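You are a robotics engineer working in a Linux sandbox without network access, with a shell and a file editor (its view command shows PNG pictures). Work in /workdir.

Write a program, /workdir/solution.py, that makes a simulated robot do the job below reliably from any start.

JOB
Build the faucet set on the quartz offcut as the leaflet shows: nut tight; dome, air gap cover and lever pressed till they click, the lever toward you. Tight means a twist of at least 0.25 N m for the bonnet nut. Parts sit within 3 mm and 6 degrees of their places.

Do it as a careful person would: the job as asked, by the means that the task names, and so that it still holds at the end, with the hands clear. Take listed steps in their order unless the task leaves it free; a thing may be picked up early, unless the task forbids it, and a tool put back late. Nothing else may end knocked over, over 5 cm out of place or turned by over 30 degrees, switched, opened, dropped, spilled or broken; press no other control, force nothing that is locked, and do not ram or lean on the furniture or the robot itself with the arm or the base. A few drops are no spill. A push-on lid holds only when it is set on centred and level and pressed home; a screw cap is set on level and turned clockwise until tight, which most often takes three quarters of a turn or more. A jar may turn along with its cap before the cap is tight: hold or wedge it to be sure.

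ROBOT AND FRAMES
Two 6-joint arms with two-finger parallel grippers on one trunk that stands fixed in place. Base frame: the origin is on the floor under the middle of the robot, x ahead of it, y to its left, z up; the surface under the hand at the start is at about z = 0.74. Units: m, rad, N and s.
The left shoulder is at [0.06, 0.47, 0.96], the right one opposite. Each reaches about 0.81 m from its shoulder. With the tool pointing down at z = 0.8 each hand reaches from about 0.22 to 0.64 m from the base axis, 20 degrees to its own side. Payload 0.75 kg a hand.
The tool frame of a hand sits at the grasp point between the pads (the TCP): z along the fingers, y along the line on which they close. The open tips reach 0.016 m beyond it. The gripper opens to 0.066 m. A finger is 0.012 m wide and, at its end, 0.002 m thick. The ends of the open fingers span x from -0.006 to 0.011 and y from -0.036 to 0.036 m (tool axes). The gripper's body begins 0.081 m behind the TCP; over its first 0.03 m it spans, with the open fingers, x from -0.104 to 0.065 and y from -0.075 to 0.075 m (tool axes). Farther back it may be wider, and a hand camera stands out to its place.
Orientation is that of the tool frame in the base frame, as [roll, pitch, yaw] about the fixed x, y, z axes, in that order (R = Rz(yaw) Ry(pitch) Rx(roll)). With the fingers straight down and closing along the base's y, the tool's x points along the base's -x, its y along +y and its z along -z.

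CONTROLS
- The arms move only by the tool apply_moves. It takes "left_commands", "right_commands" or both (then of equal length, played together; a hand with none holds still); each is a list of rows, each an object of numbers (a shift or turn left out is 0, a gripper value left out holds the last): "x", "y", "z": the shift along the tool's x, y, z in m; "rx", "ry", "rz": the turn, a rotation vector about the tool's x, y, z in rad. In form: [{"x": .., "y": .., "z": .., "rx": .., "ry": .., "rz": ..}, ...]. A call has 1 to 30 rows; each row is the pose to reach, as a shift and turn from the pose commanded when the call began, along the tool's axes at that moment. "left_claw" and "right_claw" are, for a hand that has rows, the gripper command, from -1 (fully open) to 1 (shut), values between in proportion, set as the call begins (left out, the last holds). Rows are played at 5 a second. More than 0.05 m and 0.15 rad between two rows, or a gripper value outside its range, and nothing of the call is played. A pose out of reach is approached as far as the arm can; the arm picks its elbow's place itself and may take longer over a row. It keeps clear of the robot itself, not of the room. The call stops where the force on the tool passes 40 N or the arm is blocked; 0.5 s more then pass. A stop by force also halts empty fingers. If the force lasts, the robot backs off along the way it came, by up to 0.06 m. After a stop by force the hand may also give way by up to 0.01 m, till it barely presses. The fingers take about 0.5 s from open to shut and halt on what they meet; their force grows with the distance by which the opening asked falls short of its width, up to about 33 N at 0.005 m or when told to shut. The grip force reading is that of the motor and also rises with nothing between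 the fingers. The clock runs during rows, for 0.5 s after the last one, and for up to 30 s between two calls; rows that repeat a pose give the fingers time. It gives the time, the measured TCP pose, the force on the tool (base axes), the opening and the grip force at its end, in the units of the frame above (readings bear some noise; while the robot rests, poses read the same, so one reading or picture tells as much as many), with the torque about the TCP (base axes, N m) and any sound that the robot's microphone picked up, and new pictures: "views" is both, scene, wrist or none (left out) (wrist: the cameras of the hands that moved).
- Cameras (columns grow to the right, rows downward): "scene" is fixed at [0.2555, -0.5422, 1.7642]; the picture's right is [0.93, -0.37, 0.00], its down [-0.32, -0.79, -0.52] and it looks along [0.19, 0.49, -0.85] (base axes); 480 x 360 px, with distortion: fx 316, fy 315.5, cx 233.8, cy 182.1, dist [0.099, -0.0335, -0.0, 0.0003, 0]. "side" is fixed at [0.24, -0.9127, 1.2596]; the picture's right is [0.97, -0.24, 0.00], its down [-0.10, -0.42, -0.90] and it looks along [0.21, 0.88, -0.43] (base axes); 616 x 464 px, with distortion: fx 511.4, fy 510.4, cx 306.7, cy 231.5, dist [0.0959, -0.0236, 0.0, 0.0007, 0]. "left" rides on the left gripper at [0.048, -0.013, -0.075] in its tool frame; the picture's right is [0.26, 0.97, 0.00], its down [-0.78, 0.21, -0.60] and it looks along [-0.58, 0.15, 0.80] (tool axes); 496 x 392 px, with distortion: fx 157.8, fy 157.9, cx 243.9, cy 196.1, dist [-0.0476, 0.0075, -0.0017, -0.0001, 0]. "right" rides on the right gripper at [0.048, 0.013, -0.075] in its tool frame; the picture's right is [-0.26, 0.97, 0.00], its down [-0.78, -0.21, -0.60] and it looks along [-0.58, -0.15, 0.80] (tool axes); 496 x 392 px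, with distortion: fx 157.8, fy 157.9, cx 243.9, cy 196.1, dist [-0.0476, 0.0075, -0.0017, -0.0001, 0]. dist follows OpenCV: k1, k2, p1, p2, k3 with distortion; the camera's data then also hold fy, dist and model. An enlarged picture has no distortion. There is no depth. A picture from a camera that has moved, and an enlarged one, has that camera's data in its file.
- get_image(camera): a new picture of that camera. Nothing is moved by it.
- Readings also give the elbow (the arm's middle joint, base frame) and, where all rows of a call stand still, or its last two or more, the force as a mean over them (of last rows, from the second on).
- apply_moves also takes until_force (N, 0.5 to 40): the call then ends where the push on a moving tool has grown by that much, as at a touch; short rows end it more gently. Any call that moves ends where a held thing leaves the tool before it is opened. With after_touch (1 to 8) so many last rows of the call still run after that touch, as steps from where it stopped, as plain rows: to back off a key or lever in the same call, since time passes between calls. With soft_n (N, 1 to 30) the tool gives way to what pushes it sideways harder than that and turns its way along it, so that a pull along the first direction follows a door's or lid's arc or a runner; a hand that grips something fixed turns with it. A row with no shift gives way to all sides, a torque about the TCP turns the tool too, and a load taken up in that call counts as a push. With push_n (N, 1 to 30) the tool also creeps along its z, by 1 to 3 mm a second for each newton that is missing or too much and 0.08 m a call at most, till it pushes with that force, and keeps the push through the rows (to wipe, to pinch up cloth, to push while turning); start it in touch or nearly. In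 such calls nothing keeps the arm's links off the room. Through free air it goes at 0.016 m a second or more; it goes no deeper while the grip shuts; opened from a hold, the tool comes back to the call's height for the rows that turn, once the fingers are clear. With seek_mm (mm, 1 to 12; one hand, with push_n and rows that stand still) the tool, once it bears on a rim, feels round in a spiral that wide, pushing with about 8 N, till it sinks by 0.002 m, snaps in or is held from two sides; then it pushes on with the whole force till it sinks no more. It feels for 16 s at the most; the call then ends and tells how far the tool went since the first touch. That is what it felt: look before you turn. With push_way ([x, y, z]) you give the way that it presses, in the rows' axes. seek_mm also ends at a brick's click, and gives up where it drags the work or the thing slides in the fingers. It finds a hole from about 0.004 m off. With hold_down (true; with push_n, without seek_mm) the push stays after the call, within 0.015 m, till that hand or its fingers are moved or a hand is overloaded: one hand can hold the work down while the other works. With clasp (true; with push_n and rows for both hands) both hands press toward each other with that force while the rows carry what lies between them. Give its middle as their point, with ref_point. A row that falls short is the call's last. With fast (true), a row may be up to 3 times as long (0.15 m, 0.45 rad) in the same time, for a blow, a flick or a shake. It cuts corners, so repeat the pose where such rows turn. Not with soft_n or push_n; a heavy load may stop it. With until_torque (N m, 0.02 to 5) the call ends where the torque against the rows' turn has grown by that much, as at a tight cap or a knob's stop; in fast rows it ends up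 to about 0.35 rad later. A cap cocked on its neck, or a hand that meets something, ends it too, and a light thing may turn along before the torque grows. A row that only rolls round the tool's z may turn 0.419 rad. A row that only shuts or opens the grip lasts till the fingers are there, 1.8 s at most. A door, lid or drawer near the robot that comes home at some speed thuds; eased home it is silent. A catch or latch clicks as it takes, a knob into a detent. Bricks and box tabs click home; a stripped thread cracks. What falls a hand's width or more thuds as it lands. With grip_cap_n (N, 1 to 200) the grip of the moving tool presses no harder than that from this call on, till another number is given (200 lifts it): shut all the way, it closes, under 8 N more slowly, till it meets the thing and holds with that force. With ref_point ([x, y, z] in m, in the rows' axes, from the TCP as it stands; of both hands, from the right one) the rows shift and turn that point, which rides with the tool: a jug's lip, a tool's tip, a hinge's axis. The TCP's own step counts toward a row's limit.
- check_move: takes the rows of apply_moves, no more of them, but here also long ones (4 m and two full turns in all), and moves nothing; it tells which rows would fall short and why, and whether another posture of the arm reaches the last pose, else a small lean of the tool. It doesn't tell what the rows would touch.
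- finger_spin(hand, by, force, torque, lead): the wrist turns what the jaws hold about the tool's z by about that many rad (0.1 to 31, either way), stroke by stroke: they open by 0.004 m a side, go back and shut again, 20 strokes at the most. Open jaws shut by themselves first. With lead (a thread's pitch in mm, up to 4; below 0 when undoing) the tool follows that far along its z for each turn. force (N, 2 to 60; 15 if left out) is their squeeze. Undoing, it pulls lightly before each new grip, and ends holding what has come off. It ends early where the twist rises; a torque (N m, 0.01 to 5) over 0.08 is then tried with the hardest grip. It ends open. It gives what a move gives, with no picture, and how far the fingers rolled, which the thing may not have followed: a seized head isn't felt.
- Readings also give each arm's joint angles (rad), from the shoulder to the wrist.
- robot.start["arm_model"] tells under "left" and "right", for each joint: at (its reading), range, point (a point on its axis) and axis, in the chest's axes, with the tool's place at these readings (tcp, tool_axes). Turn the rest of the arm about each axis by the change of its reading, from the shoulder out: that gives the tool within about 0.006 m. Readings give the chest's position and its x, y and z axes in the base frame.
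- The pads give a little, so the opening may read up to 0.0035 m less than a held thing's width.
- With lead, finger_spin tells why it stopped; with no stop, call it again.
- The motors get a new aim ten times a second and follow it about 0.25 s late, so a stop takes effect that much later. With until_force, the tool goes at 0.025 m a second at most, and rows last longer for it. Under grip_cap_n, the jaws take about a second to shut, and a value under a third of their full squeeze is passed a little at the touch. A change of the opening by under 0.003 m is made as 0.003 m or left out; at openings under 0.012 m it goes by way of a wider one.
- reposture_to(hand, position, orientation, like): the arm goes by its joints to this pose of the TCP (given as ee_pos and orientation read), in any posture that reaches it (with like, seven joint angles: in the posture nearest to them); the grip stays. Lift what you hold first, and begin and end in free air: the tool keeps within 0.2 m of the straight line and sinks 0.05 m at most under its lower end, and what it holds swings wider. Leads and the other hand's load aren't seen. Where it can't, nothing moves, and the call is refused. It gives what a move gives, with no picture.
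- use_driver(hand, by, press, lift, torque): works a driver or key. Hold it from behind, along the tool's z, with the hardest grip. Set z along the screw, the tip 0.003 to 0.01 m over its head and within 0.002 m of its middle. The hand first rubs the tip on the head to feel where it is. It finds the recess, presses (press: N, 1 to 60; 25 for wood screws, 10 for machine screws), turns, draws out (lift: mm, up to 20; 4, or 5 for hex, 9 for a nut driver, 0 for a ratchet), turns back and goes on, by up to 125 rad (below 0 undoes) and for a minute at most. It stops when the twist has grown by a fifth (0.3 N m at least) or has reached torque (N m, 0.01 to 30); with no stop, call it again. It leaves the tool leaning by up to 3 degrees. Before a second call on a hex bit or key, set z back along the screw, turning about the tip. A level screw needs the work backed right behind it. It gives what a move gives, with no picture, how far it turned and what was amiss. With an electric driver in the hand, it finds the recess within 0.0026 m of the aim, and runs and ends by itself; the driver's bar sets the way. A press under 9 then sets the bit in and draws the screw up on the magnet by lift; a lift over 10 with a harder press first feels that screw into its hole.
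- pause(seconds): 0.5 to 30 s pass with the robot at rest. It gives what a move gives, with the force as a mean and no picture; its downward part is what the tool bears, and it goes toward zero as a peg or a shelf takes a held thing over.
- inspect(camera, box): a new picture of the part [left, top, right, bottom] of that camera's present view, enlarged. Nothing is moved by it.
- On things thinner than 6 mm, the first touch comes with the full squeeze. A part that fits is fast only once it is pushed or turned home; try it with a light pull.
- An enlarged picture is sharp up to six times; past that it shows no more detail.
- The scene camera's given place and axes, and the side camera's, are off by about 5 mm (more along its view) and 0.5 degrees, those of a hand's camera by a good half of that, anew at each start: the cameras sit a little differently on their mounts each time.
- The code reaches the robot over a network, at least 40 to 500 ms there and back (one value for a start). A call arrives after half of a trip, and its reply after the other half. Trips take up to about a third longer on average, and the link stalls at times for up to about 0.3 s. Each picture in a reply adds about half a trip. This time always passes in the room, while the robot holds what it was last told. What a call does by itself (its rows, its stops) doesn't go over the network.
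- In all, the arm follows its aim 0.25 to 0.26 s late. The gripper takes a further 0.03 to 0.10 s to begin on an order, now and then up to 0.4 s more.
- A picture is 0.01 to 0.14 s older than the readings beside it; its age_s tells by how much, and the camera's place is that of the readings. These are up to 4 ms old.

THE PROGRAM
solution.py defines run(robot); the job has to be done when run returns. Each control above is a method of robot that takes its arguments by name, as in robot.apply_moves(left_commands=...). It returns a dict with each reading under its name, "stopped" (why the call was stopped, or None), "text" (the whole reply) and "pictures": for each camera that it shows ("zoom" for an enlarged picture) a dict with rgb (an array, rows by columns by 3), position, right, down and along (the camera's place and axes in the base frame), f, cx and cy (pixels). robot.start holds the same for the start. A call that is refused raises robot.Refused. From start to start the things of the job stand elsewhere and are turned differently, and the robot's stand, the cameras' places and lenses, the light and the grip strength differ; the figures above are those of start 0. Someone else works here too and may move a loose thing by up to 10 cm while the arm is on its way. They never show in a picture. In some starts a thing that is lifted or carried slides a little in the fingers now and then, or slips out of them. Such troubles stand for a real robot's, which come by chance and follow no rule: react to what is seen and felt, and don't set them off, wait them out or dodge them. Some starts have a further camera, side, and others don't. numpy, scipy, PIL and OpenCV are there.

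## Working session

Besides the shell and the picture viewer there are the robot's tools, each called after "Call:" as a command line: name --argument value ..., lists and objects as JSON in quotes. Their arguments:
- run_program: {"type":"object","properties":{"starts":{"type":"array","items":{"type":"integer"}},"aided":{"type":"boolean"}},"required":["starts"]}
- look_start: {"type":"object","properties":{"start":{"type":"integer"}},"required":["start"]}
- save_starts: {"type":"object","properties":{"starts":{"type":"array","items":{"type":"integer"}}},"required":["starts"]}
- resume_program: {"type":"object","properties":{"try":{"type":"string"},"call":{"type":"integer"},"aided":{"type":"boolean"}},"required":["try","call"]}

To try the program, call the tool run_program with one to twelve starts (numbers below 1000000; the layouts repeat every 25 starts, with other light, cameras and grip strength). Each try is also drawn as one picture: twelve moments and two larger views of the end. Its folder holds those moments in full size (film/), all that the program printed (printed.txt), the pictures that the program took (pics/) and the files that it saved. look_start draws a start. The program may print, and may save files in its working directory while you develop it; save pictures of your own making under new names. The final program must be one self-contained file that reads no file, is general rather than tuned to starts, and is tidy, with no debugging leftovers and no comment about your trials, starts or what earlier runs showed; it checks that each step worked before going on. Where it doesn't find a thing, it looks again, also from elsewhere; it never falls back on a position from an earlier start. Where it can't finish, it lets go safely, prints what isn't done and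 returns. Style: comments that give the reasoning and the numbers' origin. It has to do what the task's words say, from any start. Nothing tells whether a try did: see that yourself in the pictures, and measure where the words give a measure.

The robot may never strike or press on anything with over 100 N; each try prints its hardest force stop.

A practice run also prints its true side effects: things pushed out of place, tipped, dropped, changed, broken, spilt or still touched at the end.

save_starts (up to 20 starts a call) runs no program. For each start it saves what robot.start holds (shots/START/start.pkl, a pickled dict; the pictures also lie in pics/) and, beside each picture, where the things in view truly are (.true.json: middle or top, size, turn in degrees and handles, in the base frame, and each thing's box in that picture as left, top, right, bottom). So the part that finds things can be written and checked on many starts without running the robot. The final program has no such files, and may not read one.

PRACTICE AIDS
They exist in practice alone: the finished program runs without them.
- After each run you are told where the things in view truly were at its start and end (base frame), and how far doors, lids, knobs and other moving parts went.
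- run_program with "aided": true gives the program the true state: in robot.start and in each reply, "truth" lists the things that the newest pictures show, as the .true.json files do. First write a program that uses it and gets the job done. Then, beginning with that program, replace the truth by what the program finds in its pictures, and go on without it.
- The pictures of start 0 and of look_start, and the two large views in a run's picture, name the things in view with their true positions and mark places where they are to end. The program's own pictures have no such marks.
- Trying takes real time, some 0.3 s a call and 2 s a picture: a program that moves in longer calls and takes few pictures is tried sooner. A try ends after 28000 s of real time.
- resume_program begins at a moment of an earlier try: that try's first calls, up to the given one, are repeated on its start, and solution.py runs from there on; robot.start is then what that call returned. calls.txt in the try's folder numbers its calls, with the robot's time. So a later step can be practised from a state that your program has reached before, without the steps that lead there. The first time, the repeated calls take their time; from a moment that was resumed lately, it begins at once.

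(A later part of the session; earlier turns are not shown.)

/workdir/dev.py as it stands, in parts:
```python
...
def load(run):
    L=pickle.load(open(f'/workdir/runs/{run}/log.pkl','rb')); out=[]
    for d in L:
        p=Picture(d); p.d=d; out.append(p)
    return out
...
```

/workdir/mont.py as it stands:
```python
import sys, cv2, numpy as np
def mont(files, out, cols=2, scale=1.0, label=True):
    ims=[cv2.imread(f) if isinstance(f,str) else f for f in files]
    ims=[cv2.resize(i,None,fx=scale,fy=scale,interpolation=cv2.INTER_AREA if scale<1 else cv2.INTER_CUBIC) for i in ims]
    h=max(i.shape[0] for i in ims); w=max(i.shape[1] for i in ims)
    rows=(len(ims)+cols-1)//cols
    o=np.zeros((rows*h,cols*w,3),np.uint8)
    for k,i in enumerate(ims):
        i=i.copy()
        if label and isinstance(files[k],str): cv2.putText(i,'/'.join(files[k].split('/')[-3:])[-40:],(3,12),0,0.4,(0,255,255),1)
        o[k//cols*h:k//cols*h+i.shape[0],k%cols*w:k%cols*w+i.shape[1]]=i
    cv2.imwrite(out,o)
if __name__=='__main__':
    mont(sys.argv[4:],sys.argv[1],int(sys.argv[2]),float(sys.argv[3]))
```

```bash
cd /workdir; cat base.py dev.py t2.py
```

```text
import numpy as np, cv2, time, pickle, os
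from scipy.spatial.transform import Rotation as Rot
def rv(v): return Rot.from_rotvec(np.asarray(v,float)).as_matrix()
def lg(R): return Rot.from_matrix(R).as_rotvec()
DOWN=np.diag([-1.,1,-1])
LAST=[None]
class Arm:
    def __init__(s,robot,side):
        s.robot=robot; s.side=side; s.take(robot.start)
    def take(s,r):
        LAST[0]=r; s.r=r; s.p=np.array(r[s.side+'_ee_pos']); s.R=Rot.from_euler('xyz',r[s.side+'_orientation']).as_matrix(); s.F=np.array(r[s.side+'_ft_force']); s.w=r[s.side+'_width']
        s.q=np.array(r[s.side+'_joint angles'])
        return r
    def rel(s,d,w=(0,0,0),step=0.04,astep=0.13,hold=0,claw=None,**kw):
        d=np.asarray(d,float); w=np.asarray(w,float)
        n=int(min(30-hold,max(1,np.ceil(np.linalg.norm(d)/step),np.ceil(np.linalg.norm(w)/astep))))
        dl=s.R.T@d; wl=s.R.T@w
        rows=[dict(zip(('x','y','z','rx','ry','rz'),map(float,np.r_[dl,wl]*(k+1)/n))) for k in range(n)]
        rows+=[rows[-1]]*hold
        a={s.side+'_commands':rows}
        if claw is not None: a[s.side+'_claw']=claw
        return s.take(s.robot.apply_moves(**a,**kw))
    def go(s,p,R,n=2,**kw):
        for i in range(n):
            s.rel(np.asarray(p)-s.p,lg(R@s.R.T),**kw)
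        return s.r
LOG=[]
def snap(robot,cam,box=None,tag=''):
    r=robot.get_image(camera=cam) if box is None else robot.inspect(camera=cam,box=[int(b) for b in box])
    p=dict(r['pictures']['zoom' if box is not None else cam]); p['cam']=cam; p['tag']=tag; p['box']=box
    p['read']={k:v for k,v in LAST[0].items() if k not in('pictures','text')}; p['truth']=r.get('truth')
    LOG.append(p); return p
def dump(): pickle.dump(LOG,open('log.pkl','wb'))
L1=np.hypot(0.3,0.06); L2=0.3; L3=0.1997; OFF=np.arctan2(0.06,0.3)
def Rz(a): return rv([0,0,a])
def Ry(a): return rv([0,a,0])
def Rx(a): return rv([a,0,0])
def SH(side): return np.array([0.06,0.47 if side=='left' else -0.47,0.96])
def tool(az,tilt,roll=0): return Rz(az)@Ry(-tilt)@DOWN@Rz(roll)
def ik(side,p,R):
    w=np.asarray(p)-L3*R[:,2]-SH(side); d=np.linalg.norm(w)
    if d>L1+L2-1e-4 or d<0.1: return None
    az=np.arctan2(w[1],w[0]); rad=np.hypot(w[0],w[1])
    bend=np.arccos((d*d-L1*L1-L2*L2)/(2*L1*L2))
    up=np.arctan2(rad,w[2])-np.arctan2(L2*np.sin(bend),L1+L2*np.cos(bend))
    M=(Rz(az)@Ry(up+bend)).T@R
    a,b,c=Rot.from_matrix(M).as_euler('ZYZ')
    s=-1 if side=='left' else 1
    return np.array([s*az,up-OFF,0,bend+OFF,s*a,b,s*c]),d
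CAMP={'left':np.array([0.048,-0.013,-0.075]),'right':np.array([0.048,0.013,-0.075])}
def proj(p,X):
    Rc=np.array([p['right'],p['down'],p['along']]); x=(np.asarray(X)-p['position'])@Rc.T
    a=x[...,:2]/x[...,2:]
    if 'dist' in p:
        k1,k2,p1,p2,k3=p['dist']; r2=(a**2).sum(-1,keepdims=True); a=a*(1+k1*r2+k2*r2*r2)
    return a*p['f']+[p['cx'],p['cy']]
def campose(A):
    s=1 if A.side=='left' else -1
    M=np.array([[0.26*s,0.97,0],[-0.78,0.21*s,-0.6],[-0.58,0.15*s,0.8]])@A.R.T
    return dict(position=A.p+A.R@CAMP[A.side],right=M[0],down=M[1],along=M[2],f=157.8,cx=243.9,cy=196.1,dist=[-0.0476,0.0075,0,0,0])
def boxat(c,X,rad,W=496,H=392,mx=6):
    u=proj(c,X); h=max(H/mx/2,rad/np.linalg.norm(np.asarray(X)-c['position'])*c['f']); w=h*W/H
    w=min(w,W/2); h=min(h,H/2)
    u=np.clip(u,[w,h],[W-w,H-h]); return [u[0]-w,u[1]-h,u[0]+w,u[1]+h]
def azim(side,X): d=np.asarray(X)-SH(side); return np.arctan2(d[1],d[0])
def view(A,X,D,daz,tilt,off=0.2):
    R=tool(azim(A.side,X)+daz,tilt); v=R@np.array([-np.sin(off),0,np.cos(off)])
    p=np.asarray(X)-D*v-R@CAMP[A.side]
    return p,R
def fk(side,q):
    s=-1 if side=='left' else 1
    A=Rz(s*q[0]); up=q[1]+OFF; R1=A@Ry(up); R2=A@Ry(q[1]+q[3])
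    R=R2@Rz(s*q[4])@Ry(q[5])@Rz(s*q[6])
    return SH(side)+L1*R1[:,2]+L2*R2[:,2]+L3*R[:,2],R
def jac(side,q):
    p,R=fk(side,q); J=np.zeros((6,7))
    for j in range(7):
        d=np.zeros(7); d[j]=1e-6; p2,R2=fk(side,q+d); J[:3,j]=(p2-p)/1e-6; J[3:,j]=lg(R2@R.T)/1e-6
    return J
import glob,pickle,sys,time,json
for _f in sorted(glob.glob('/workdir/src/*.py')):
    exec(compile(open(_f).read(),_f,'exec'))
from mont import mont
np.set_printoptions(precision=3,suppress=True,linewidth=200)
def draw(pic,items,scale=2,text='',im=None,crop=None):
    im=cv2.resize(cv2.cvtColor(pic.rgb,cv2.COLOR_RGB2BGR),None,fx=scale,fy=scale,interpolation=cv2.INTER_CUBIC)
    cols=[(0,0,255),(0,255,0),(255,0,255),(255,255,0),(0,160,255),(255,0,0)]
    for k,(sh,T) in enumerate(items):
        _,px,nr,w,_=pic.contour(sh,T,limit=3000)
        for u in (px+0.5)*scale-0.5: cv2.circle(im,(int(u[0]*8),int(u[1]*8)),6,cols[k%6],-1,cv2.LINE_AA,3)
    if text: cv2.putText(im,text,(3,14),0,0.5,(0,255,255),1)
    return im
def load(run):
    L=pickle.load(open(f'/workdir/runs/{run}/log.pkl','rb')); out=[]
    for d in L:
        p=Picture(d); p.d=d; out.append(p)
    return out
def grid(pic,O,U,V,ur,vr,ppm=8,text=''):
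    """picture resampled on the plane O+uU+vV (mm), with a grid"""
    u=np.arange(ur[0],ur[1],1/ppm); v=np.arange(vr[1],vr[0],-1/ppm)
    P=O+MM*(u[None,:,None]*U+v[:,None,None]*V)
    im=cv2.remap(cv2.cvtColor(pic.rgb,cv2.COLOR_RGB2BGR),pic.project(P).astype(np.float32),None,cv2.INTER_CUBIC); o=im.copy()
    for a in range(int(np.ceil(ur[0]/5))*5,int(ur[1]),5):
        x=int(round((a-ur[0])*ppm)); cv2.line(o,(x,0),(x,im.shape[0]),(0,0,255) if a%10==0 else (255,128,0),1)
    for a in range(int(np.ceil(vr[0]/5))*5,int(vr[1]),5):
        y=int(round((vr[1]-a)*ppm)); cv2.line(o,(0,y),(im.shape[1],y),(0,0,255) if a%10==0 else (255,128,0),1)
    im=cv2.addWeighted(im,0.7,o,0.3,0)
    for a in range(int(np.ceil(ur[0]/10))*10,int(ur[1]),10): cv2.putText(im,str(a),(int((a-ur[0])*ppm)+1,im.shape[0]-3),0,0.35,(0,255,255),1)
    for a in range(int(np.ceil(vr[0]/10))*10,int(vr[1]),10): cv2.putText(im,str(a),(1,int((vr[1]-a)*ppm)-1),0,0.35,(0,255,255),1)
    cv2.putText(im,text,(30,12),0,0.45,(0,255,255),1)
    return im
from scipy.spatial import cKDTree
def coarse(pic,sh,T,reach=30,step=2):
    """shift across the view that puts the contour on edges"""
    _,px,nr,w,_=pic.contour(sh,T,limit=150)
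    g=np.mgrid[-reach:reach+1:step,-reach:reach+1:step].reshape(2,-1).T
    dx=cv2.GaussianBlur(pic.dx,(0,0),1.5); dy=cv2.GaussianBlur(pic.dy,(0,0),1.5)
    at=px[None]+g[:,None]; a=sample(dx,at); b=sample(dy,at)
    nx,ny=nr[None,:,0,None],nr[None,:,1,None]
    ac=norm(a*nx+b*ny); al=norm(b*nx-a*ny)
    s=((ac-al)/(ac+al+0.015)*pic.inside(at))@w
    d=g[s.argmax()]; c=apply(T,sh.middle); z=(c-pic.eye)@pic.T[:3,2]
    return moved(T,pic.T[:3,:2]@d*z/pic.f)
def shapefit(build,P,free,obs,widths=(4,3,2,1.5,1.2),sig=1.0):
    """obs: list of [pic,T,prior,T0]"""
    P=dict(P)
    for width in widths:
        sh=build(P); pert=[]
        for k in free:
            Q=dict(P); Q[k]+=0.002; s2=build(Q)
            i=cKDTree(np.c_[s2.edges[:,:3],1e-3*(s2.edges[:,6:9]+s2.edges[:,9:12])]).query(np.c_[sh.edges[:,:3],1e-3*(sh.edges[:,6:9]+sh.edges[:,9:12])])[1]
            d=(s2.edges[i,:3]-sh.edges[:,:3])/0.002; d[norm(d)>0.01]=0; pert.append(d)
        n=len(obs); m=len(free); rowsJ=[];W=[];O=[];S=[]
        H0=np.zeros((6*n+m,)*2); g0=np.zeros(6*n+m)
        for a,(pic,T,prior,T0) in enumerate(obs):
            pts,px,nr,w,rows=pic.contour(sh,T,limit=1000)
            J=np.zeros((len(pts),6*n+m)); Jp=pic.motion(pts,nr,T[:3,3]); J[:,6*a:6*a+6]=Jp
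            for b,d in enumerate(pert): J[:,6*n+b]=np.sum(Jp[:,:3]*(d[rows]@T[:3,:3].T),1)
            o,s=pic.edges_across(px,nr,int(2.5*width)+2); rowsJ.append(J);W.append(w*min(1,150/w.sum()));O.append(o);S.append(s)
            H0[6*a:6*a+6,6*a:6*a+6]=prior; g0[6*a:6*a+6]=prior@difference(T,T0)
        H0[6*n:,6*n:]=np.eye(m)/sig**2
        J,W,O,S=map(np.concatenate,(rowsJ,W,O,S)); st=np.zeros(6*n+m)
        for w in np.linspace(width,max(1,0.6*width),6):
            pull=S**2*np.exp(-0.5*((O-(J@st)[:,None])/w)**2); tot=pull.sum(1); tr=W*tot/(tot+0.12)/(0.5*w)**2
            H=H0+J.T@(tr[:,None]*J); st=np.linalg.solve(H,J.T@(tr*(pull*O).sum(1)/(tot+1e-9))-g0)
        for a,o in enumerate(obs): o[1]=moved(o[1],st[6*a:6*a+3],st[6*a+3:6*a+6])
        for b,k in enumerate(free): P[k]+=st[6*n+b]
    sd=np.sqrt(np.diag(np.linalg.inv(H))[6*n:])
    print(' '.join(f'{k}={P[k]:.2f}({s:.2f})' for k,s in zip(free,sd)))
    return P
def hough(obs,at,rr,zr,ppm=8,text='',occl=None):
    r=np.arange(rr[0],rr[1],1/ppm*2)+1e-3; z=np.arange(zr[1],zr[0],-1/ppm*2); acc=np.zeros((len(z),len(r)))
    t=np.arange(48)*2*np.pi/48; c=np.c_[np.cos(t),np.sin(t),0*t]; tg=np.c_[-np.sin(t),np.cos(t),0*t]
    for o in obs:
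        pic,T=o[:2]
        P=(np.array(at)+r[None,:,None,None]*c+z[:,None,None,None]*Z)*MM
        u=pic.project(apply(T,P)); d=unit(pic.project(apply(T,P+1e-4*tg))-u)
        a=sample(pic.dx,u); b=sample(pic.dy,u); nx,ny=d[...,1,None],-d[...,0,None]
        ac=norm(a*nx+b*ny); al=norm(b*nx-a*ny); s=np.maximum(ac-2*al,0)/(ac+0.04)*pic.inside(u)
        acc+=s.mean(-1)*min(1,pic.f/norm(apply(T,np.array(at)*MM)-pic.eye)/3000)
    from scipy.ndimage import maximum_filter
    pk=np.argwhere((acc==maximum_filter(acc,5))&(acc>0.45*acc.max())); pk=sorted(pk,key=lambda i:-acc[tuple(i)])[:14]
    print(text,' '.join(f'({r[j]:.1f},{z[i]:.1f}:{acc[i,j]/acc.max():.2f})' for i,j in pk))
    im=cv2.resize((acc/acc.max()*255).astype(np.uint8),None,fx=2,fy=2); im=cv2.applyColorMap(im,cv2.COLORMAP_INFERNO)
    for a in range(int(np.ceil(rr[0]/5))*5,int(rr[1]),5): cv2.putText(im,'|'+str(a),(int((a-rr[0])*ppm)-1,im.shape[0]-3),0,0.35,(0,255,0),1)
    for a in range(int(np.ceil(zr[0]/5))*5,int(zr[1]),5): cv2.putText(im,'_'+str(a),(1,int((zr[1]-a)*ppm)-1),0,0.35,(0,255,0),1)
    return im
def side_grid(pic,T,at,ur,vr,ppm=8,text='',axis=Z):
    """plane through the axis, facing the camera; v is true height for points in that plane"""
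    O=apply(T,np.array(at)*MM); V=T[:3,:3]@axis; U=unit(np.cross(V,pic.eye-O))
    return grid(pic,O,U,V,ur,vr,ppm,text+f' el={90-angle_between(V,pic.eye-O)/DEG:.0f}')
def readT(p):
    r=p.d['read']; cam=p.d['cam']; return pose(r[cam+'_ee_pos'],Rotation.from_euler('xyz',r[cam+'_orientation']).as_matrix())
def pack(ims,out,W=1900):
    rows=[[]]
    for i in ims:
        if sum(j.shape[1]+4 for j in rows[-1])+i.shape[1]>W: rows.append([])
        rows[-1].append(i)
    H=sum(max(i.shape[0] for i in r)+4 for r in rows); o=np.zeros((H,max(sum(j.shape[1]+4 for j in r) for r in rows),3),np.uint8); y=0
    for r in rows:
        x=0
        for i in r: o[y:y+i.shape[0],x:x+i.shape[1]]=i; x+=i.shape[1]+4
        y+=max(i.shape[0] for i in r)+4
    cv2.imwrite(out,o)
from dev import *
import base
body=Turned('brass',[(0,0),(20.8,0,1),(20.8,18.8,1),(20.8,21.2,1),(20.8,48.8,1),(20.8,51.2,1),(20.8,74.5,0),(19.3,76,.7),(18,76,1),(18,45),(0,45)],step=3*MM)
gap=Turned('white',[(0,0),(24,0,1),(24,3,.5),(18.7,3,1),(18.7,39,.5),(15.7,42,.3),(0,42)],at=(0,95,0),step=3*MM)
fl=Turned('chrome',[(0,0),(19.5,0,1),(19.5,14,1),(8.5,14,1),(6,11.4,1),(6,1),(0,1)],at=(0,-95,0),step=3*MM)
S=Shape(block('q',(-60,60),(-140,140),(-30,0),step=4*MM),body,gap,fl)
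T0=pose([0.525,-0.015,0.807]); obs=[]
np.random.seed(0)
def best(p,T,pr,k=8,reach=30,s=(0.003,0.02)):
    c=[fit([p],S,coarse(p,S,moved(T,np.random.randn(3)*s[0],np.random.randn(3)*s[1]),reach),pr,(8,5,3,2,1.2),T)[0] for _ in range(k)]
    return max(c,key=lambda T:p.support(S,T)[0])
for r in('006_start3','006_start4','006_start10'):
    for p in load(r):
        if p.d['tag'] in('quartz offcut',): obs.append([p,best(p,T0,doubt(0.007,0.01),2,s=(0,0))])
L=load('005_start0')
for p in L:
    if p.d['tag']=='station':
        g=moved(T0,[-.004,.014,-.006],[.07,.04,-.04]) if p.d['cam']=='left' else moved(T0,[0,.005,0],[-.02,-.02,.015])
        obs.append([p,best(p,g,doubt(0.01,0.06))])
for i,j in((6,1),(7,0),(23,9)): obs.append([L[i],best(L[i],obs[3+j][1],doubt(0.005,0.015),12,50,(0.002,0.005))])
print([round(o[0].support(S,o[1])[0],2) for o in obs])
pickle.dump([o[1] for o in obs],open('st_poses.pkl','wb'))
ims=[hough(obs,(0,0,0),(12,28),(-3,80),text='body'),hough(obs,(0,95,0),(10,28),(-3,48),text='gap'),hough(obs,(0,-95,0),(2,24),(-3,20),text='flange')]
p=[p for p in load('006_start3') if p.d['tag']=='body'][0]; T=best(p,obs[0][1],doubt(0.002,0.002),2,10,(0,0))
ims.append(side_grid(p,T,(0,0,0),(-30,30),(-3,80),text='body'))
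o=obs[3+2]; ims.append(grid(o[0],apply(o[1],[-0.0205,0,0]),o[1][:3,1],o[1][:3,2],(-15,15),(40,80)))
h=max(i.shape[0] for i in ims); cv2.imwrite('v/a.png',np.hstack([np.vstack([i,np.zeros((h-i.shape[0],i.shape[1],3),np.uint8)]) for i in ims]))
for cam in('left','right'):
    A=[];b=[]
    for o in obs[3:15]:
        p=o[0]
        if p.d['cam']!=cam: continue
        Tr=readT(p); d=difference(T0@inverse(o[1])@Tr,Tr); J=base.jac(cam,np.array(p.d['read'][cam+'_joint angles']))[:,[0,1,3,4,5,6]]
        M=np.zeros((6,6)); M[:3,:3]=M[3:,3:]=Tr[:3,:3]; W=np.r_[[1e3]*3,[300]*3]
        A.append(np.c_[J,M]*W[:,None]); b.append(d*W)
    A=np.vstack(A);b=np.concatenate(b); pr=1/np.r_[[.01]*3,[.04]*3,[.003]*3,[.005]*3]
    x=np.linalg.solve(A.T@A/0.25+np.diag(pr**2),A.T@b/0.25); print(cam,(x[:6]/DEG).round(2),(x[6:9]*1e3).round(1),(x[9:]/DEG).round(2)); r=(b-A@x).reshape(-1,6); print(np.c_[r[:,:3],r[:,3:]/300/DEG].round(2))
```

```bash
cd /workdir; cat t5.py t4.py solution.py lst.py mont.py; python3 -c "
import pickle
d=pickle.load(open('shots/0/start.pkl','rb')); print(d.keys()); print(d['arm_model']); print(d['text'][:1500])"
```

```text
from t4 import *
from types import SimpleNamespace as NS
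np.random.seed(1)
def cart(P):
    p=NS(**P); s=1.5*MM
    return Shape(Turned('blue',[(0,0),(p.R-1.5,0,.5),(p.R,1.5),(p.R,p.h,.7),(p.R-2,p.h+1.3,.3),(p.r,p.h+1.3,.7),(p.r,p.h2,.7),(p.r-2,p.h2+1.5,.3),(0,p.h2+1.5)],step=s),block('white',(-p.s,p.s),(-p.s,p.s),(p.h2+1.5,p.H),step=s),block('red',(-p.k,-p.R+.3),(-p.kw,p.kw),(p.k0,p.k1),step=s))
def nut(P):
    p=NS(**P); return Shape(Turned('brass',[(22,0,1),(p.R,0,1),(p.R,p.H,1),(p.r,p.H,1),(p.r,14,.5),(22,14)],step=1.5*MM))
def dome(P):
    p=NS(**P); return Shape(Turned('chrome',[(22,0,1),(p.R,0,1),(p.R,p.h),(p.r2,p.h2),(p.r3,p.H-1.2),(p.r,p.H,1),(p.r,4,.3)],step=1.5*MM))
def cover(P):
    p=NS(**P); return Shape(Turned('chrome',[(0,44),(19.5,44),(19.5,0,1),(p.R,0,1),(p.R,p.h),(p.r,p.H,1),(0,p.H)]))
def basering(P):
    p=NS(**P); return Shape(Turned('chrome',[(p.r,0,.7),(p.R,0,.7),(p.R,p.h),(p.t,p.H,1),(p.r,p.H,1)],step=1.5*MM))
def bearing_(P):
    p=NS(**P); return Shape(Turned('white',[(p.r,0,1),(p.R,0,1),(p.R,p.H-.8,.3),(p.R-.8,p.H),(p.r+1,p.H,.3),(p.r,p.H-1,1)],step=1.5*MM))
def lever(P):
    p=NS(**P); return Shape(Turned('chrome',[(0,0),(p.R,0,1),(p.R,p.h),(p.r,p.H,1),(0,p.H)]),Hull('chrome',[(x,y,z+d) for x,z in((-p.x0,p.z0),(-p.x1,p.z1)) for y in(-p.w,p.w) for d in(0,-p.t)]))
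def pump(P):
    p=NS(**P); s=1.5*MM
    return Shape(Turned('white',[(0,0),(p.t-2.5,0),(p.t,2.5),(p.t,p.a),(0,p.a)],step=s),Turned('chrome',[(0,p.a),(p.R,p.a,1),(p.R,p.b,1),(p.s,p.b,.7),(p.s,p.c,.7),(p.R,p.c,1),(p.R,p.H-1.5),(p.R-1.5,p.H,1),(0,p.H)],step=s),rod('chrome',p.n,(-12,0,p.z0),(-p.x1,0,p.z1)),rod('chrome',p.n2,(-p.x1+1,0,p.z1+1),(-p.x2,0,p.z2)))
def spout(P):
    p=NS(**P)
    return Shape(Turned('chrome',[(p.r,0,.5),(p.R,0,1),(p.R,p.H,1),(p.r,p.H,1)]),rod('chrome',p.t,(-25,0,p.z0),(-p.x1,0,p.z1)),rod('chrome',p.t,(-p.x1+3,0,p.z1+2),(-p.x2,0,p.z3)),Turned('chrome',[(0,p.z2),(p.o,p.z2,1),(p.o,p.z3,.5),(0,p.z3)],at=(-p.x2,0,0)))
def up(t,off=0,z=None):
    R=rot([0,0,(t['yaw']+90)*DEG]); return pose(np.r_[t['centre'][:2],t['foot_top_z'][0] if z is None else z]+R@[off,0,0],R)
TR={t['name']:t for t in reversed(json.load(open('shots/0/pics/000_scene.true.json'))['things'])}
def S_(r,n,off=0,z=None): return (D[r,n],up(D[r,n].d['thing'],off,z))
def lying(c,a,flip):
    g=np.array([np.cos(a),np.sin(a),0]); f=np.array([np.sin(a),-np.cos(a),0]); u=-0.232*g+0.973*f; x=0.973*g+0.232*f
    return pose(c+.036*g-.038*f,np.column_stack([x,np.cross(u,x),u]))
sp0=rot([0,0,(129+90)*DEG])@rot([0,-20*DEG,0]); sp0=pose(np.array([.651,.36,.773])-sp0@[-.083,0,.043],sp0)
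sp10=rot([0,0,(-3+90)*DEG])@rot([0,-16*DEG,0]); sp10=pose(np.array([.652,.267,.778])-sp10@[-.083,0,.043],sp10)
J=dict(
cart=(cart,dict(R=17.4,h=36,r=12.5,h2=53.5,s=4.5,H=73,k=20.5,kw=2.5,k0=13,k1=25),[(W[i],up(TR['faucet cartridge'],.0015)) for i in(24,26)]+[S_(r,'faucet cartridge',.0015) for r in(2,3,10)]),
nut=(nut,dict(R=26.3,H=24,r=13.3),[(W[i],up(TR['bonnet nut'])) for i in(27,29)]+[S_(r,'bonnet nut') for r in(2,4)]),
dome=(dome,dict(R=26,h=5,r2=24,h2=9.5,r3=19,H=14,r=13.2),[(W[i],up(TR['dome cover'])) for i in(30,32)]+[S_(r,'dome cover') for r in(2,3,4)]),
cover=(cover,dict(R=22.5,h=48,r=20.3,H=52),[(W[i],up(TR['air gap cover'])) for i in(39,41)]+[S_(r,'air gap cover') for r in(2,4)]),
base=(basering,dict(R=29,h=5,t=26.7,H=10,r=21.8),[(W[i],up(TR['base ring'])) for i in(8,10)]+[S_(r,'base ring') for r in(2,3,4,10)]),
bear=(bearing_,dict(R=27,H=4,r=21.8),[(W[i],up(TR['bearing ring'])) for i in(11,13)]+[S_(r,'bearing ring') for r in(2,3,4,10)]),
lever=(lever,dict(R=19.5,h=21,r=16,H=28,x0=17,z0=23.5,x1=97,z1=35,w=8,t=6),[(W[i],up(TR['faucet lever'],.039,.757)) for i in(36,38)]+[S_(2,'faucet lever',.039),S_(3,'faucet lever',.039,.752),S_(4,'faucet lever',.039,.757)]),
pump=(pump,dict(t=5.6,a=45,R=13,b=59,s=4.7,c=75,H=90,n=3.8,z0=83,x1=61,z1=81,n2=3.3,x2=65.5,z2=74),[(W[i],lying(np.array([.575,-.282,.765]),-133*DEG,0)) for i in(33,35)]+[(D[10,'soap pump'],lying(np.array([.507,-.32,.765]),-138*DEG,0)),(D[2,'soap pump'],lying(np.array([.596,-.379,.765]),29*DEG,0))]),
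spout=(spout,dict(R=27,r=22,H=48,t=10,z0=23,x1=168,z1=76,x2=181,z2=45,z3=64,o=12),[(W[i],sp0) for i in(14,15,16)]+[S_(2,'swivel spout',.083),S_(4,'swivel spout',.083),(D[10,'swivel spout'],sp10)]))
ims=[]
for n in sys.argv[1:]:
    b,P,views=J[n]; S=b(P); obs=[]
    for p,T in views:
        pr=doubt(0.002,0.012 if n not in('pump','spout','lever') else 0.04) if p.d['cam']!='side' else doubt(0.005,0.01 if n not in('pump','lever') else 0.04)
        c=[fit([p],S,coarse(p,S,moved(T,np.random.randn(3)*0.001,np.random.randn(3)*0.015),36 if k else 2),pr,(6,4,2,1.5),T)[0] for k in range(6)]
        obs.append([p,max(c,key=lambda T:p.support(S,T)[0]),pr,T])
    print(n); P=shapefit(b,P,list(P),obs,(4,3,2.5,2,1.5,1.2),0.3); S=b(P)
    print([(round(o[0].support(S,o[1])[0],2),*(difference(o[1],o[3])[:3]*1000).round(0).astype(int).tolist()) for o in obs])
    for o in obs[:2]+obs[-2:]:
        u=o[0].project(apply(o[1],S.hull)); a=np.clip(u.min(0)-10,0,None).astype(int); e=(u.max(0)+10).astype(int); s=min(2,330/(min(e[1],o[0].size[1])-a[1]),470/(min(e[0],o[0].size[0])-a[0]))
        ims.append(draw(o[0],[(S,o[1])],s)[int(a[1]*s):int(e[1]*s),int(a[0]*s):int(e[0]*s)])
pack(ims,'v/a.png')
from dev import *
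import base
CAL={'left':([1.09,-1.56,1.56,-0.95,-3.66,4.54],[3.7,3.6,4.5]),'right':([-1.03,-0.42,0.5,2.63,-0.07,-1.1],[-0.9,-2.1,-0.2])}
def fixcam(p):
    cam=p.d['cam']; q=np.array(p.d['read'][cam+'_joint angles']); dq=np.zeros(7); dq[[0,1,3,4,5,6]]=np.array(CAL[cam][0])*DEG
    Tr=readT(p); p.T=pose(*base.fk(cam,q+dq))@inverse(pose(*base.fk(cam,q)))@Tr@pose(np.array(CAL[cam][1])*MM)@inverse(Tr)@p.T
W=load('005_start0')
for p in W: fixcam(p)
P=pickle.load(open('st_poses.pkl','rb')); T0=pose([0.525,-0.015,0.807]); D={}
for r,T in zip((3,4,10),P):
    for p in load(f'006_start{r}'):
        p.T=T0@inverse(T)@p.T; D.setdefault((r,p.d['tag']),p)
for p in load('006_start2'): D.setdefault((2,p.d['tag']),p)
if __name__=='__main__':
    a=-133*DEG; c=np.array([.575,-.282,.765]); f=np.array([np.sin(a),-np.cos(a),0]); g=np.array([np.cos(a),np.sin(a),0])
    ims=[grid(W[33],c,g,f,(-55,55),(-55,55),6,'pump top'),grid(D[10,'soap pump'],np.array([.507,-.32,.765]),rot([0,0,-5*DEG])@g,rot([0,0,-5*DEG])@f,(-55,55),(-55,55),6,'pump 10')]
    ims.append(grid(W[36],np.array([.644,-.23,.785]),Y,X,(-25,25),(-100,25),5,'lever top'))
    p=D[2,'swivel spout']; ims.append(grid(p,np.array([.595,.2,.752]),Y,Z,(-35,200),(-10,100),4,'spout'))
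    p=D[3,'faucet lever']; a=40*DEG; f=np.array([np.sin(a),-np.cos(a),0]); ims.append(grid(p,np.array([.638,-.238,.752])-0.039*f,f,Z,(-25,105),(-12,45),6,'lever'))
    pack(ims,'v/a.png')
import numpy as np, cv2, time, pickle, os
from scipy.spatial.transform import Rotation as Rot
def rv(v): return Rot.from_rotvec(np.asarray(v,float)).as_matrix()
def lg(R): return Rot.from_matrix(R).as_rotvec()
DOWN=np.diag([-1.,1,-1])
LAST=[None]
class Arm:
    def __init__(s,robot,side):
        s.robot=robot; s.side=side; s.take(robot.start)
    def take(s,r):
        LAST[0]=r; s.r=r; s.p=np.array(r[s.side+'_ee_pos']); s.R=Rot.from_euler('xyz',r[s.side+'_orientation']).as_matrix(); s.F=np.array(r[s.side+'_ft_force']); s.w=r[s.side+'_width']
        s.q=np.array(r[s.side+'_joint angles'])
        return r
    def rel(s,d,w=(0,0,0),step=0.04,astep=0.13,hold=0,claw=None,**kw):
        d=np.asarray(d,float); w=np.asarray(w,float)
        n=int(min(30-hold,max(1,np.ceil(np.linalg.norm(d)/step),np.ceil(np.linalg.norm(w)/astep))))
        dl=s.R.T@d; wl=s.R.T@w
        rows=[dict(zip(('x','y','z','rx','ry','rz'),map(float,np.r_[dl,wl]*(k+1)/n))) for k in range(n)]
        rows+=[rows[-1]]*hold
        a={s.side+'_commands':rows}
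        if claw is not None: a[s.side+'_claw']=claw
        return s.take(s.robot.apply_moves(**a,**kw))
    def go(s,p,R,n=2,**kw):
        for i in range(n):
            s.rel(np.asarray(p)-s.p,lg(R@s.R.T),**kw)
        return s.r
LOG=[]
def snap(robot,cam,box=None,tag=''):
    r=robot.get_image(camera=cam) if box is None else robot.inspect(camera=cam,box=[int(b) for b in box])
    p=dict(r['pictures']['zoom' if box is not None else cam]); p['cam']=cam; p['tag']=tag; p['box']=box
    p['read']={k:v for k,v in LAST[0].items() if k not in('pictures','text')}; p['truth']=r.get('truth')
    LOG.append(p); return p
def dump(): pickle.dump(LOG,open('log.pkl','wb'))
L1=np.hypot(0.3,0.06); L2=0.3; L3=0.1997; OFF=np.arctan2(0.06,0.3)
def Rz(a): return rv([0,0,a])
def Ry(a): return rv([0,a,0])
def Rx(a): return rv([a,0,0])
def SH(side): return np.array([0.06,0.47 if side=='left' else -0.47,0.96])
def tool(az,tilt,roll=0): return Rz(az)@Ry(-tilt)@DOWN@Rz(roll)
def ik(side,p,R):
    w=np.asarray(p)-L3*R[:,2]-SH(side); d=np.linalg.norm(w)
    if d>L1+L2-1e-4 or d<0.1: return None
    az=np.arctan2(w[1],w[0]); rad=np.hypot(w[0],w[1])
    bend=np.arccos((d*d-L1*L1-L2*L2)/(2*L1*L2))
    up=np.arctan2(rad,w[2])-np.arctan2(L2*np.sin(bend),L1+L2*np.cos(bend))
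    M=(Rz(az)@Ry(up+bend)).T@R
    a,b,c=Rot.from_matrix(M).as_euler('ZYZ')
    s=-1 if side=='left' else 1
    return np.array([s*az,up-OFF,0,bend+OFF,s*a,b,s*c]),d
CAMP={'left':np.array([0.048,-0.013,-0.075]),'right':np.array([0.048,0.013,-0.075])}
def proj(p,X):
    Rc=np.array([p['right'],p['down'],p['along']]); x=(np.asarray(X)-p['position'])@Rc.T
    a=x[...,:2]/x[...,2:]
    if 'dist' in p:
        k1,k2,p1,p2,k3=p['dist']; r2=(a**2).sum(-1,keepdims=True); a=a*(1+k1*r2+k2*r2*r2)
    return a*p['f']+[p['cx'],p['cy']]
def campose(A):
    s=1 if A.side=='left' else -1
    M=np.array([[0.26*s,0.97,0],[-0.78,0.21*s,-0.6],[-0.58,0.15*s,0.8]])@A.R.T
    return dict(position=A.p+A.R@CAMP[A.side],right=M[0],down=M[1],along=M[2],f=157.8,cx=243.9,cy=196.1,dist=[-0.0476,0.0075,0,0,0])
def boxat(c,X,rad,W=496,H=392,mx=6):
    u=proj(c,X); h=max(H/mx/2,rad/np.linalg.norm(np.asarray(X)-c['position'])*c['f']); w=h*W/H
    w=min(w,W/2); h=min(h,H/2)
    u=np.clip(u,[w,h],[W-w,H-h]); return [u[0]-w,u[1]-h,u[0]+w,u[1]+h]
def azim(side,X): d=np.asarray(X)-SH(side); return np.arctan2(d[1],d[0])
def view(A,X,D,daz,tilt,off=0.2):
    R=tool(azim(A.side,X)+daz,tilt); v=R@np.array([-np.sin(off),0,np.cos(off)])
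    p=np.asarray(X)-D*v-R@CAMP[A.side]
    return p,R
def fk(side,q):
    s=-1 if side=='left' else 1
    A=Rz(s*q[0]); up=q[1]+OFF; R1=A@Ry(up); R2=A@Ry(q[1]+q[3])
    R=R2@Rz(s*q[4])@Ry(q[5])@Rz(s*q[6])
    return SH(side)+L1*R1[:,2]+L2*R2[:,2]+L3*R[:,2],R
def jac(side,q):
    p,R=fk(side,q); J=np.zeros((6,7))
    for j in range(7):
        d=np.zeros(7); d[j]=1e-6; p2,R2=fk(side,q+d); J[:3,j]=(p2-p)/1e-6; J[3:,j]=lg(R2@R.T)/1e-6
    return J
def run(robot):
    np.set_printoptions(precision=4,suppress=True,linewidth=200)
    L=Arm(robot,'left'); R=Arm(robot,'right')
    print(robot.check_move(left_commands=[dict(z=0.001)]))
    print(robot.check_move(left_commands=[dict(x=-0.5)]))
    D=[]
    L.go([0.3,0.35,1.0],DOWN,n=1)
    def cmd(A,qs,tag,**kw):
        rows=[]
        for q in qs:
            p,Rm=fk(A.side,q); rows.append(dict(zip(('x','y','z','rx','ry','rz'),map(float,np.r_[A.cR.T@(p-A.cp),lg(A.cR.T@Rm)]))))
        r=A.take(robot.apply_moves(**{A.side+'_commands':rows},**kw)); A.cp,A.cR=p,Rm; A.cq=qs[-1]
        D.append((A.side,tag,A.cq.copy(),{k:v for k,v in r.items() if k not in('pictures','truth')}))
    def line(A,q,n,tag,hold=0): cmd(A,[A.cq+(q-A.cq)*(k+1)/n for k in range(n)]+[q]*hold,tag)
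    for A,p,Rm in [(R,[0.48,-0.06,0.95],tool(0.78,0.5)),(R,[0.40,-0.3,0.88],tool(0.1,0.0)),(L,[0.5,0.03,0.95],tool(-0.78,0.6))]:
        if A is L: R.go([0.3,-0.35,1.0],DOWN,n=1)
        A.go(p,Rm,n=1)
        r=A.take(robot.reposture_to(hand=A.side,position=p,orientation=list(Rot.from_matrix(Rm).as_euler('xyz')))); print(r['text'][-700:])
        A.cp,A.cR=np.array(p),Rm; A.cq=ik(A.side,p,Rm)[0]; q0=A.cq.copy()
        D.append((A.side,'rep',A.cq.copy(),{k:v for k,v in r.items() if k not in('pictures','truth')}))
        for j in (0,1,3,4,5,6):
            for a in (0.05,-0.05,0):
                q=q0.copy(); q[j]+=a; line(A,q,2,f'j{j} {a}')
        a=np.array([1,1,0,-1,1,1,1])
        line(A,q0+0.06*a,2,'all+'); line(A,q0+0.06*a,3,'hold'); line(A,q0+0.06*a,15,'hold')
        for k in (0.055,0.05,0.045,0.04,0.035,0.03,0.02,0.01,0.0,-0.002,-0.004): line(A,q0+k*a,1,f'all{k}')
        line(A,q0-0.06*a,12,'slow-'); line(A,q0,1,'fast+')
        print(robot.check_move(**{A.side+'_commands':[dict(z=0.001)]}), A.cp)
    pickle.dump(D,open('sys.pkl','wb'))
import json,glob,sys,pickle,collections
S=sorted(int(p.split('/')[1]) for p in glob.glob('shots/*'))
by=collections.defaultdict(list)
for s in S:
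    T={}
    for f in glob.glob(f'shots/{s}/pics/*.true.json'):
        for t in json.load(open(f))['things']:
            T[(t['name'],tuple(t['centre']))]=t
    d=pickle.load(open(f'shots/{s}/start.pkl','rb'))
    print(s,list(d['pictures']),d['left_ee_pos'],d['right_ee_pos'],d['chest position'],d['pictures']['scene']['position'],d['pictures']['scene']['f'],d['pictures'].get('side',{}).get('position'), d['arm_model']['left']['point'][1], d['pictures']['left']['f'])
    for t in T.values(): by[t['name']].append((s,t))
for n,l in by.items():
    print(n,l[0][1]['size'])
    for s,t in l: print('  ',s,t['centre'],t['yaw'],t['tilt'],t['foot_top_z'],{k:v for k,v in t.items() if k not in('name','centre','size','yaw','tilt','foot_top_z','box')} or '')
import sys, cv2, numpy as np
def mont(files, out, cols=2, scale=1.0, label=True):
    ims=[cv2.imread(f) if isinstance(f,str) else f for f in files]
    ims=[cv2.resize(i,None,fx=scale,fy=scale,interpolation=cv2.INTER_AREA if scale<1 else cv2.INTER_CUBIC) for i in ims]
    h=max(i.shape[0] for i in ims); w=max(i.shape[1] for i in ims)
    rows=(len(ims)+cols-1)//cols
    o=np.zeros((rows*h,cols*w,3),np.uint8)
    for k,i in enumerate(ims):
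        i=i.copy()
        if label and isinstance(files[k],str): cv2.putText(i,'/'.join(files[k].split('/')[-3:])[-40:],(3,12),0,0.4,(0,255,255),1)
        o[k//cols*h:k//cols*h+i.shape[0],k%cols*w:k%cols*w+i.shape[1]]=i
    cv2.imwrite(out,o)
if __name__=='__main__':
    mont(sys.argv[4:],sys.argv[1],int(sys.argv[2]),float(sys.argv[3]))
dict_keys(['stopped', 'text', 'clock', 'left_ee_pos', 'left_orientation', 'left_ft_force', 'left_moment', 'left_width', 'left_gripper_force', 'left_joint angles', 'left_elbow', 'right_ee_pos', 'right_orientation', 'right_ft_force', 'right_moment', 'right_width', 'right_gripper_force', 'right_joint angles', 'right_elbow', 'chest position', 'chest axes', 'pictures', 'arm_model'])
{'left': {'at': [0.91909, 0.35552, 0.0, 1.24704, 0.00087, 1.56277, 0.91351], 'range': [[-3.05433, 3.05433], [-1.81514, 1.22173], [0.0, 0.0], [0.03491, 3.10669], [-3.05433, 3.05433], [-1.8326, 2.19911], [-3.05433, 3.05433]], 'point': [[0.06, 0.47, -0.0481], [0.06, 0.47, 0.0], [0.06, 0.47, 0.0], [0.1572, 0.3426, 0.2605], [0.2784, 0.1837, 0.2542], [0.339, 0.1042, 0.251], [0.3375, 0.1061, 0.1463]], 'axis': [[0.0, 0.0, -1.0], [0.7951, 0.6065, 0.0], [0.0, 0.0, 0.0], [0.7951, 0.6065, 0.0], [-0.6062, 0.7947, 0.0318], [0.795, 0.6065, -0.0009], [0.0151, -0.0183, 0.9997]], 'slides': [False, False, False, False, False, False, False], 'tcp': [0.3361, 0.1079, 0.0513], 'tool_axes': [[-0.9999, 0.0046, 0.0144], [0.0049, 0.9998, 0.0183], [-0.0143, 0.0183, -0.9997]]}, 'right': {'at': [0.89378, 0.23126, 0.0, 1.42733, 0.00105, 1.50412, 0.8889], 'range': [[-3.05433, 3.05433], [-1.81514, 1.22173], [0.0, 0.0], [0.03491, 3.10669], [-3.05433, 3.05433], [-1.8326, 2.19911], [-3.05433, 3.05433]], 'point': [[0.06, -0.47, -0.048], [0.06, -0.47, 0.0], [0.06, -0.47, 0.0], [0.1394, -0.3712, 0.2784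], [0.2642, -0.2159, 0.2608], [0.3266, -0.1383, 0.2521], [0.3252, -0.14, 0.1473]], 'axis': [[0.0, 0.0, 1.0], [-0.7794, 0.6265, 0.0], [0.0, 0.0, 0.0], [-0.7794, 0.6265, 0.0], [0.6241, 0.7764, -0.0877], [-0.7794, 0.6266, 0.0011], [-0.0141, -0.0158, -0.9998]], 'slides': [False, False, False, False, False, False, False], 'tcp': [0.3239, -0.1415, 0.0524], 'tool_axes': [[-0.9999, -0.0039, 0.0133], [-0.0041, 0.9999, -0.0157], [-0.0133, -0.0158, -0.9998]]}}
clock: 0.0
left_ee_pos: [0.3361, 0.1081, 1.0112]
left_orientation: [3.124, -0.014, 3.136]
left_ft_force: [0.8, 0.5, 0.1]
left_moment: [-0.06, -0.04, -0.02]
left_width: 0.066
left_gripper_force: 0.1
left_joint angles: [0.92, 0.356, 0.0, 1.248, 0.0, 1.562, 0.913]
left_elbow: [0.1569, 0.3429, 1.2209]
right_ee_pos: [0.3239, -0.1416, 1.0124]
right_orientation: [-3.126, -0.014, -3.138]
right_ft_force: [-0.5, -0.1, 0.5]
right_moment: [-0.03, 0.02, 0.01]
right_width: 0.066
right_gripper_force: 0.2
right_joint angles: [0.894, 0.232, 0.0, 1.428, 0.002, 1.504, 0.888]
right_elbow: [0.1389, -0.371, 1.2381]
chest position: [-0.0002, 0.0, 0.9598]
chest axes: [[1.0, 0.0, 0.0], [0.0, 1.0, 0.0], [0.0, 0.0, 1.0]]
```

View /workdir/start0/pics/000_side.png

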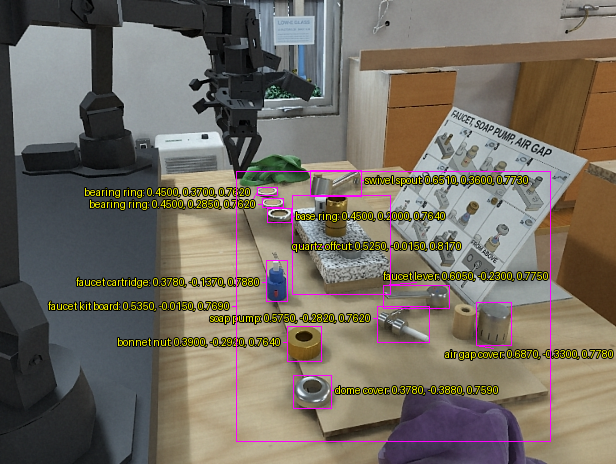

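View /workdir/start0/pics/000_right.png

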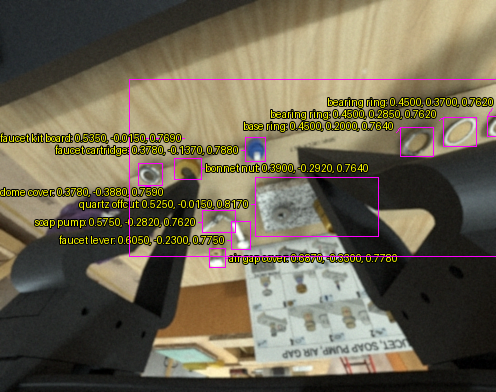

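```bash
cd /workdir; python3 - <<'E'
import pickle,glob,json,numpy as np
for s in range(0,20,3):
    d=pickle.load(open(f'shots/{s}/start.pkl','rb'))
    p=d['pictures']['left']
    T={t['name']:t for f in glob.glob(f'shots/{s}/pics/*.true.json') for t in json.load(open(f))['things']}
    print(s,d['chest position'],d['arm_model']['left']['point'][1],T['quartz offcut']['centre'],T['quartz offcut']['size'],T.get('faucet leaflet',{}).get('size'),T.get('faucet leaflet',{}).get('foot_top_z'))
print({k:v for k,v in p.items() if k!='rgb'}); print(d['left_ee_pos'],d['left_orientation'],d['left_joint angles'])
E
cat runs/008_start2/calls.txt | head -12 | cut -c1-250; ls runs/008_start2; head -c 1500 runs/008_start2/printed.txt
```

```text
0 [-0.0002, 0.0, 0.9598] [0.06, 0.47, 0.0] [0.525, -0.015, 0.817] [0.28, 0.12, 0.131] None None
3 [-0.0001, -0.0, 0.9599] [0.06, 0.47, 0.0] [0.525, -0.015, 0.817] [0.28, 0.12, 0.131] None None
6 [0.0, -0.0001, 0.96] [0.06, 0.47, 0.0] [0.525, 0.035, 0.817] [0.28, 0.12, 0.131] None None
9 [0.0, -0.0, 0.96] [0.06, 0.47, 0.0] [0.525, -0.115, 0.817] [0.28, 0.12, 0.131] None None
12 [-0.0, -0.0, 0.96] [0.06, 0.47, 0.0] [0.525, 0.035, 0.817] [0.28, 0.12, 0.131] None None
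15 [-0.0, -0.0002, 0.96] [0.06, 0.47, 0.0] [0.525, -0.015, 0.817] [0.28, 0.12, 0.131] None None
18 [-0.0002, 0.0001, 0.96] [0.06, 0.47, 0.0] [0.525, -0.015, 0.817] [0.28, 0.12, 0.131] None None
{'position': array([0.2588, 0.1635, 1.1412]), 'right': array([-0.2545,  0.9669,  0.0197]), 'down': array([0.7846, 0.1944, 0.5887]), 'along': array([ 0.5654,  0.1652, -0.8081]), 'f': 157.8, 'cx': 243.9, 'cy': 196.1, 'fy': 157.9, 'dist': array([-0.0476,  0.0075, -0.0017, -0.0001,  0.    ]), 'model': 'radial', 'age_s': 0.034}
[0.3068, 0.1778, 1.0655] [3.126, -0.014, 3.139] [0.869, 0.093, 0.0, 1.438, 0.002, 1.634, 0.867]
1 0.1 s check_move
2 0.1 s check_move
3 1.9 s apply_moves
4 4.0 s apply_moves
5 4.8 s reposture_to
6 5.8 s apply_moves
7 6.7 s apply_moves
8 7.7 s apply_moves
9 8.7 s apply_moves
10 9.6 s apply_moves
11 10.6 s apply_moves
12 11.5 s apply_moves
calls.txt
film
film.png
pics
printed.txt
solution.py
sys.pkl
{'stopped': None, 'text': 'every row is in reach', 'every row is in reach': '', 'pictures': {}}
{'stopped': None, 'text': 'left hand would fall short: row 1 (row 1: the arm is stretched; short by 0.354 m and 0.0 rad; no clear posture reaches the last pose from here)', 'left hand would fall short': 'row 1 (row 1: the arm is stretched; short by 0.354 m and 0.0 rad; no clear posture reaches the last pose from here)', 'pictures': {}}
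clock: 4.8
left_ee_pos: [0.2978, 0.3476, 1.0]
left_orientation: [-3.136, 0.0, -3.14]
left_ft_force: [6.1, -4.3, 2.7]
left_moment: [0.13, 0.07, 0.11]
left_width: 0.0661
left_gripper_force: 0.0
left_joint angles: [0.471, -0.281, 0.0, 2.07, 0.005, 1.351, 0.471]
left_elbow: [0.0369, 0.482, 1.2649]
right_ee_pos: [0.4766, -0.0604, 0.9415]
right_orientation: [-3.141, 0.48, -2.36]
right_ft_force: [-3.7, -2.7, 1.8]
right_moment: [0.07, 0.08, -0.12]
right_width: 0.0661
right_gripper_force: 0.0
right_joint angles: [0.775, 0.52, 0.0, 1.293, 0.005, 0.848, -0.01]
right_elbow: [0.2031, -0.3288, 1.191]
chest position: [0.0001, -0.0, 0.96]
chest axes: [[1.0, 0.0, 0.0], [0.0, 1.0, 0.0], [0.0, 0.0, 1.0]]
{'stopped': None, 'text': 'every row is in reach', 'every row is in reach': '', 'pictures': {}} [ 0.48 -0.06  0.95]
: 43.4
left_ee_pos: [0.2967, 0.3492, 0.9996]
left_orientation: [-3.137, 0.0, -3.138]
left_ft_force: [1.1, -0.7, 0.3]
left_moment: [0.04, 0.04, 0.05]
left_width: 0.0661
left_gripper_force: 0.0
left_joint angles: [0.468, -0.286, 0.0, 2.077, 0.005, 1.349, 0.
```

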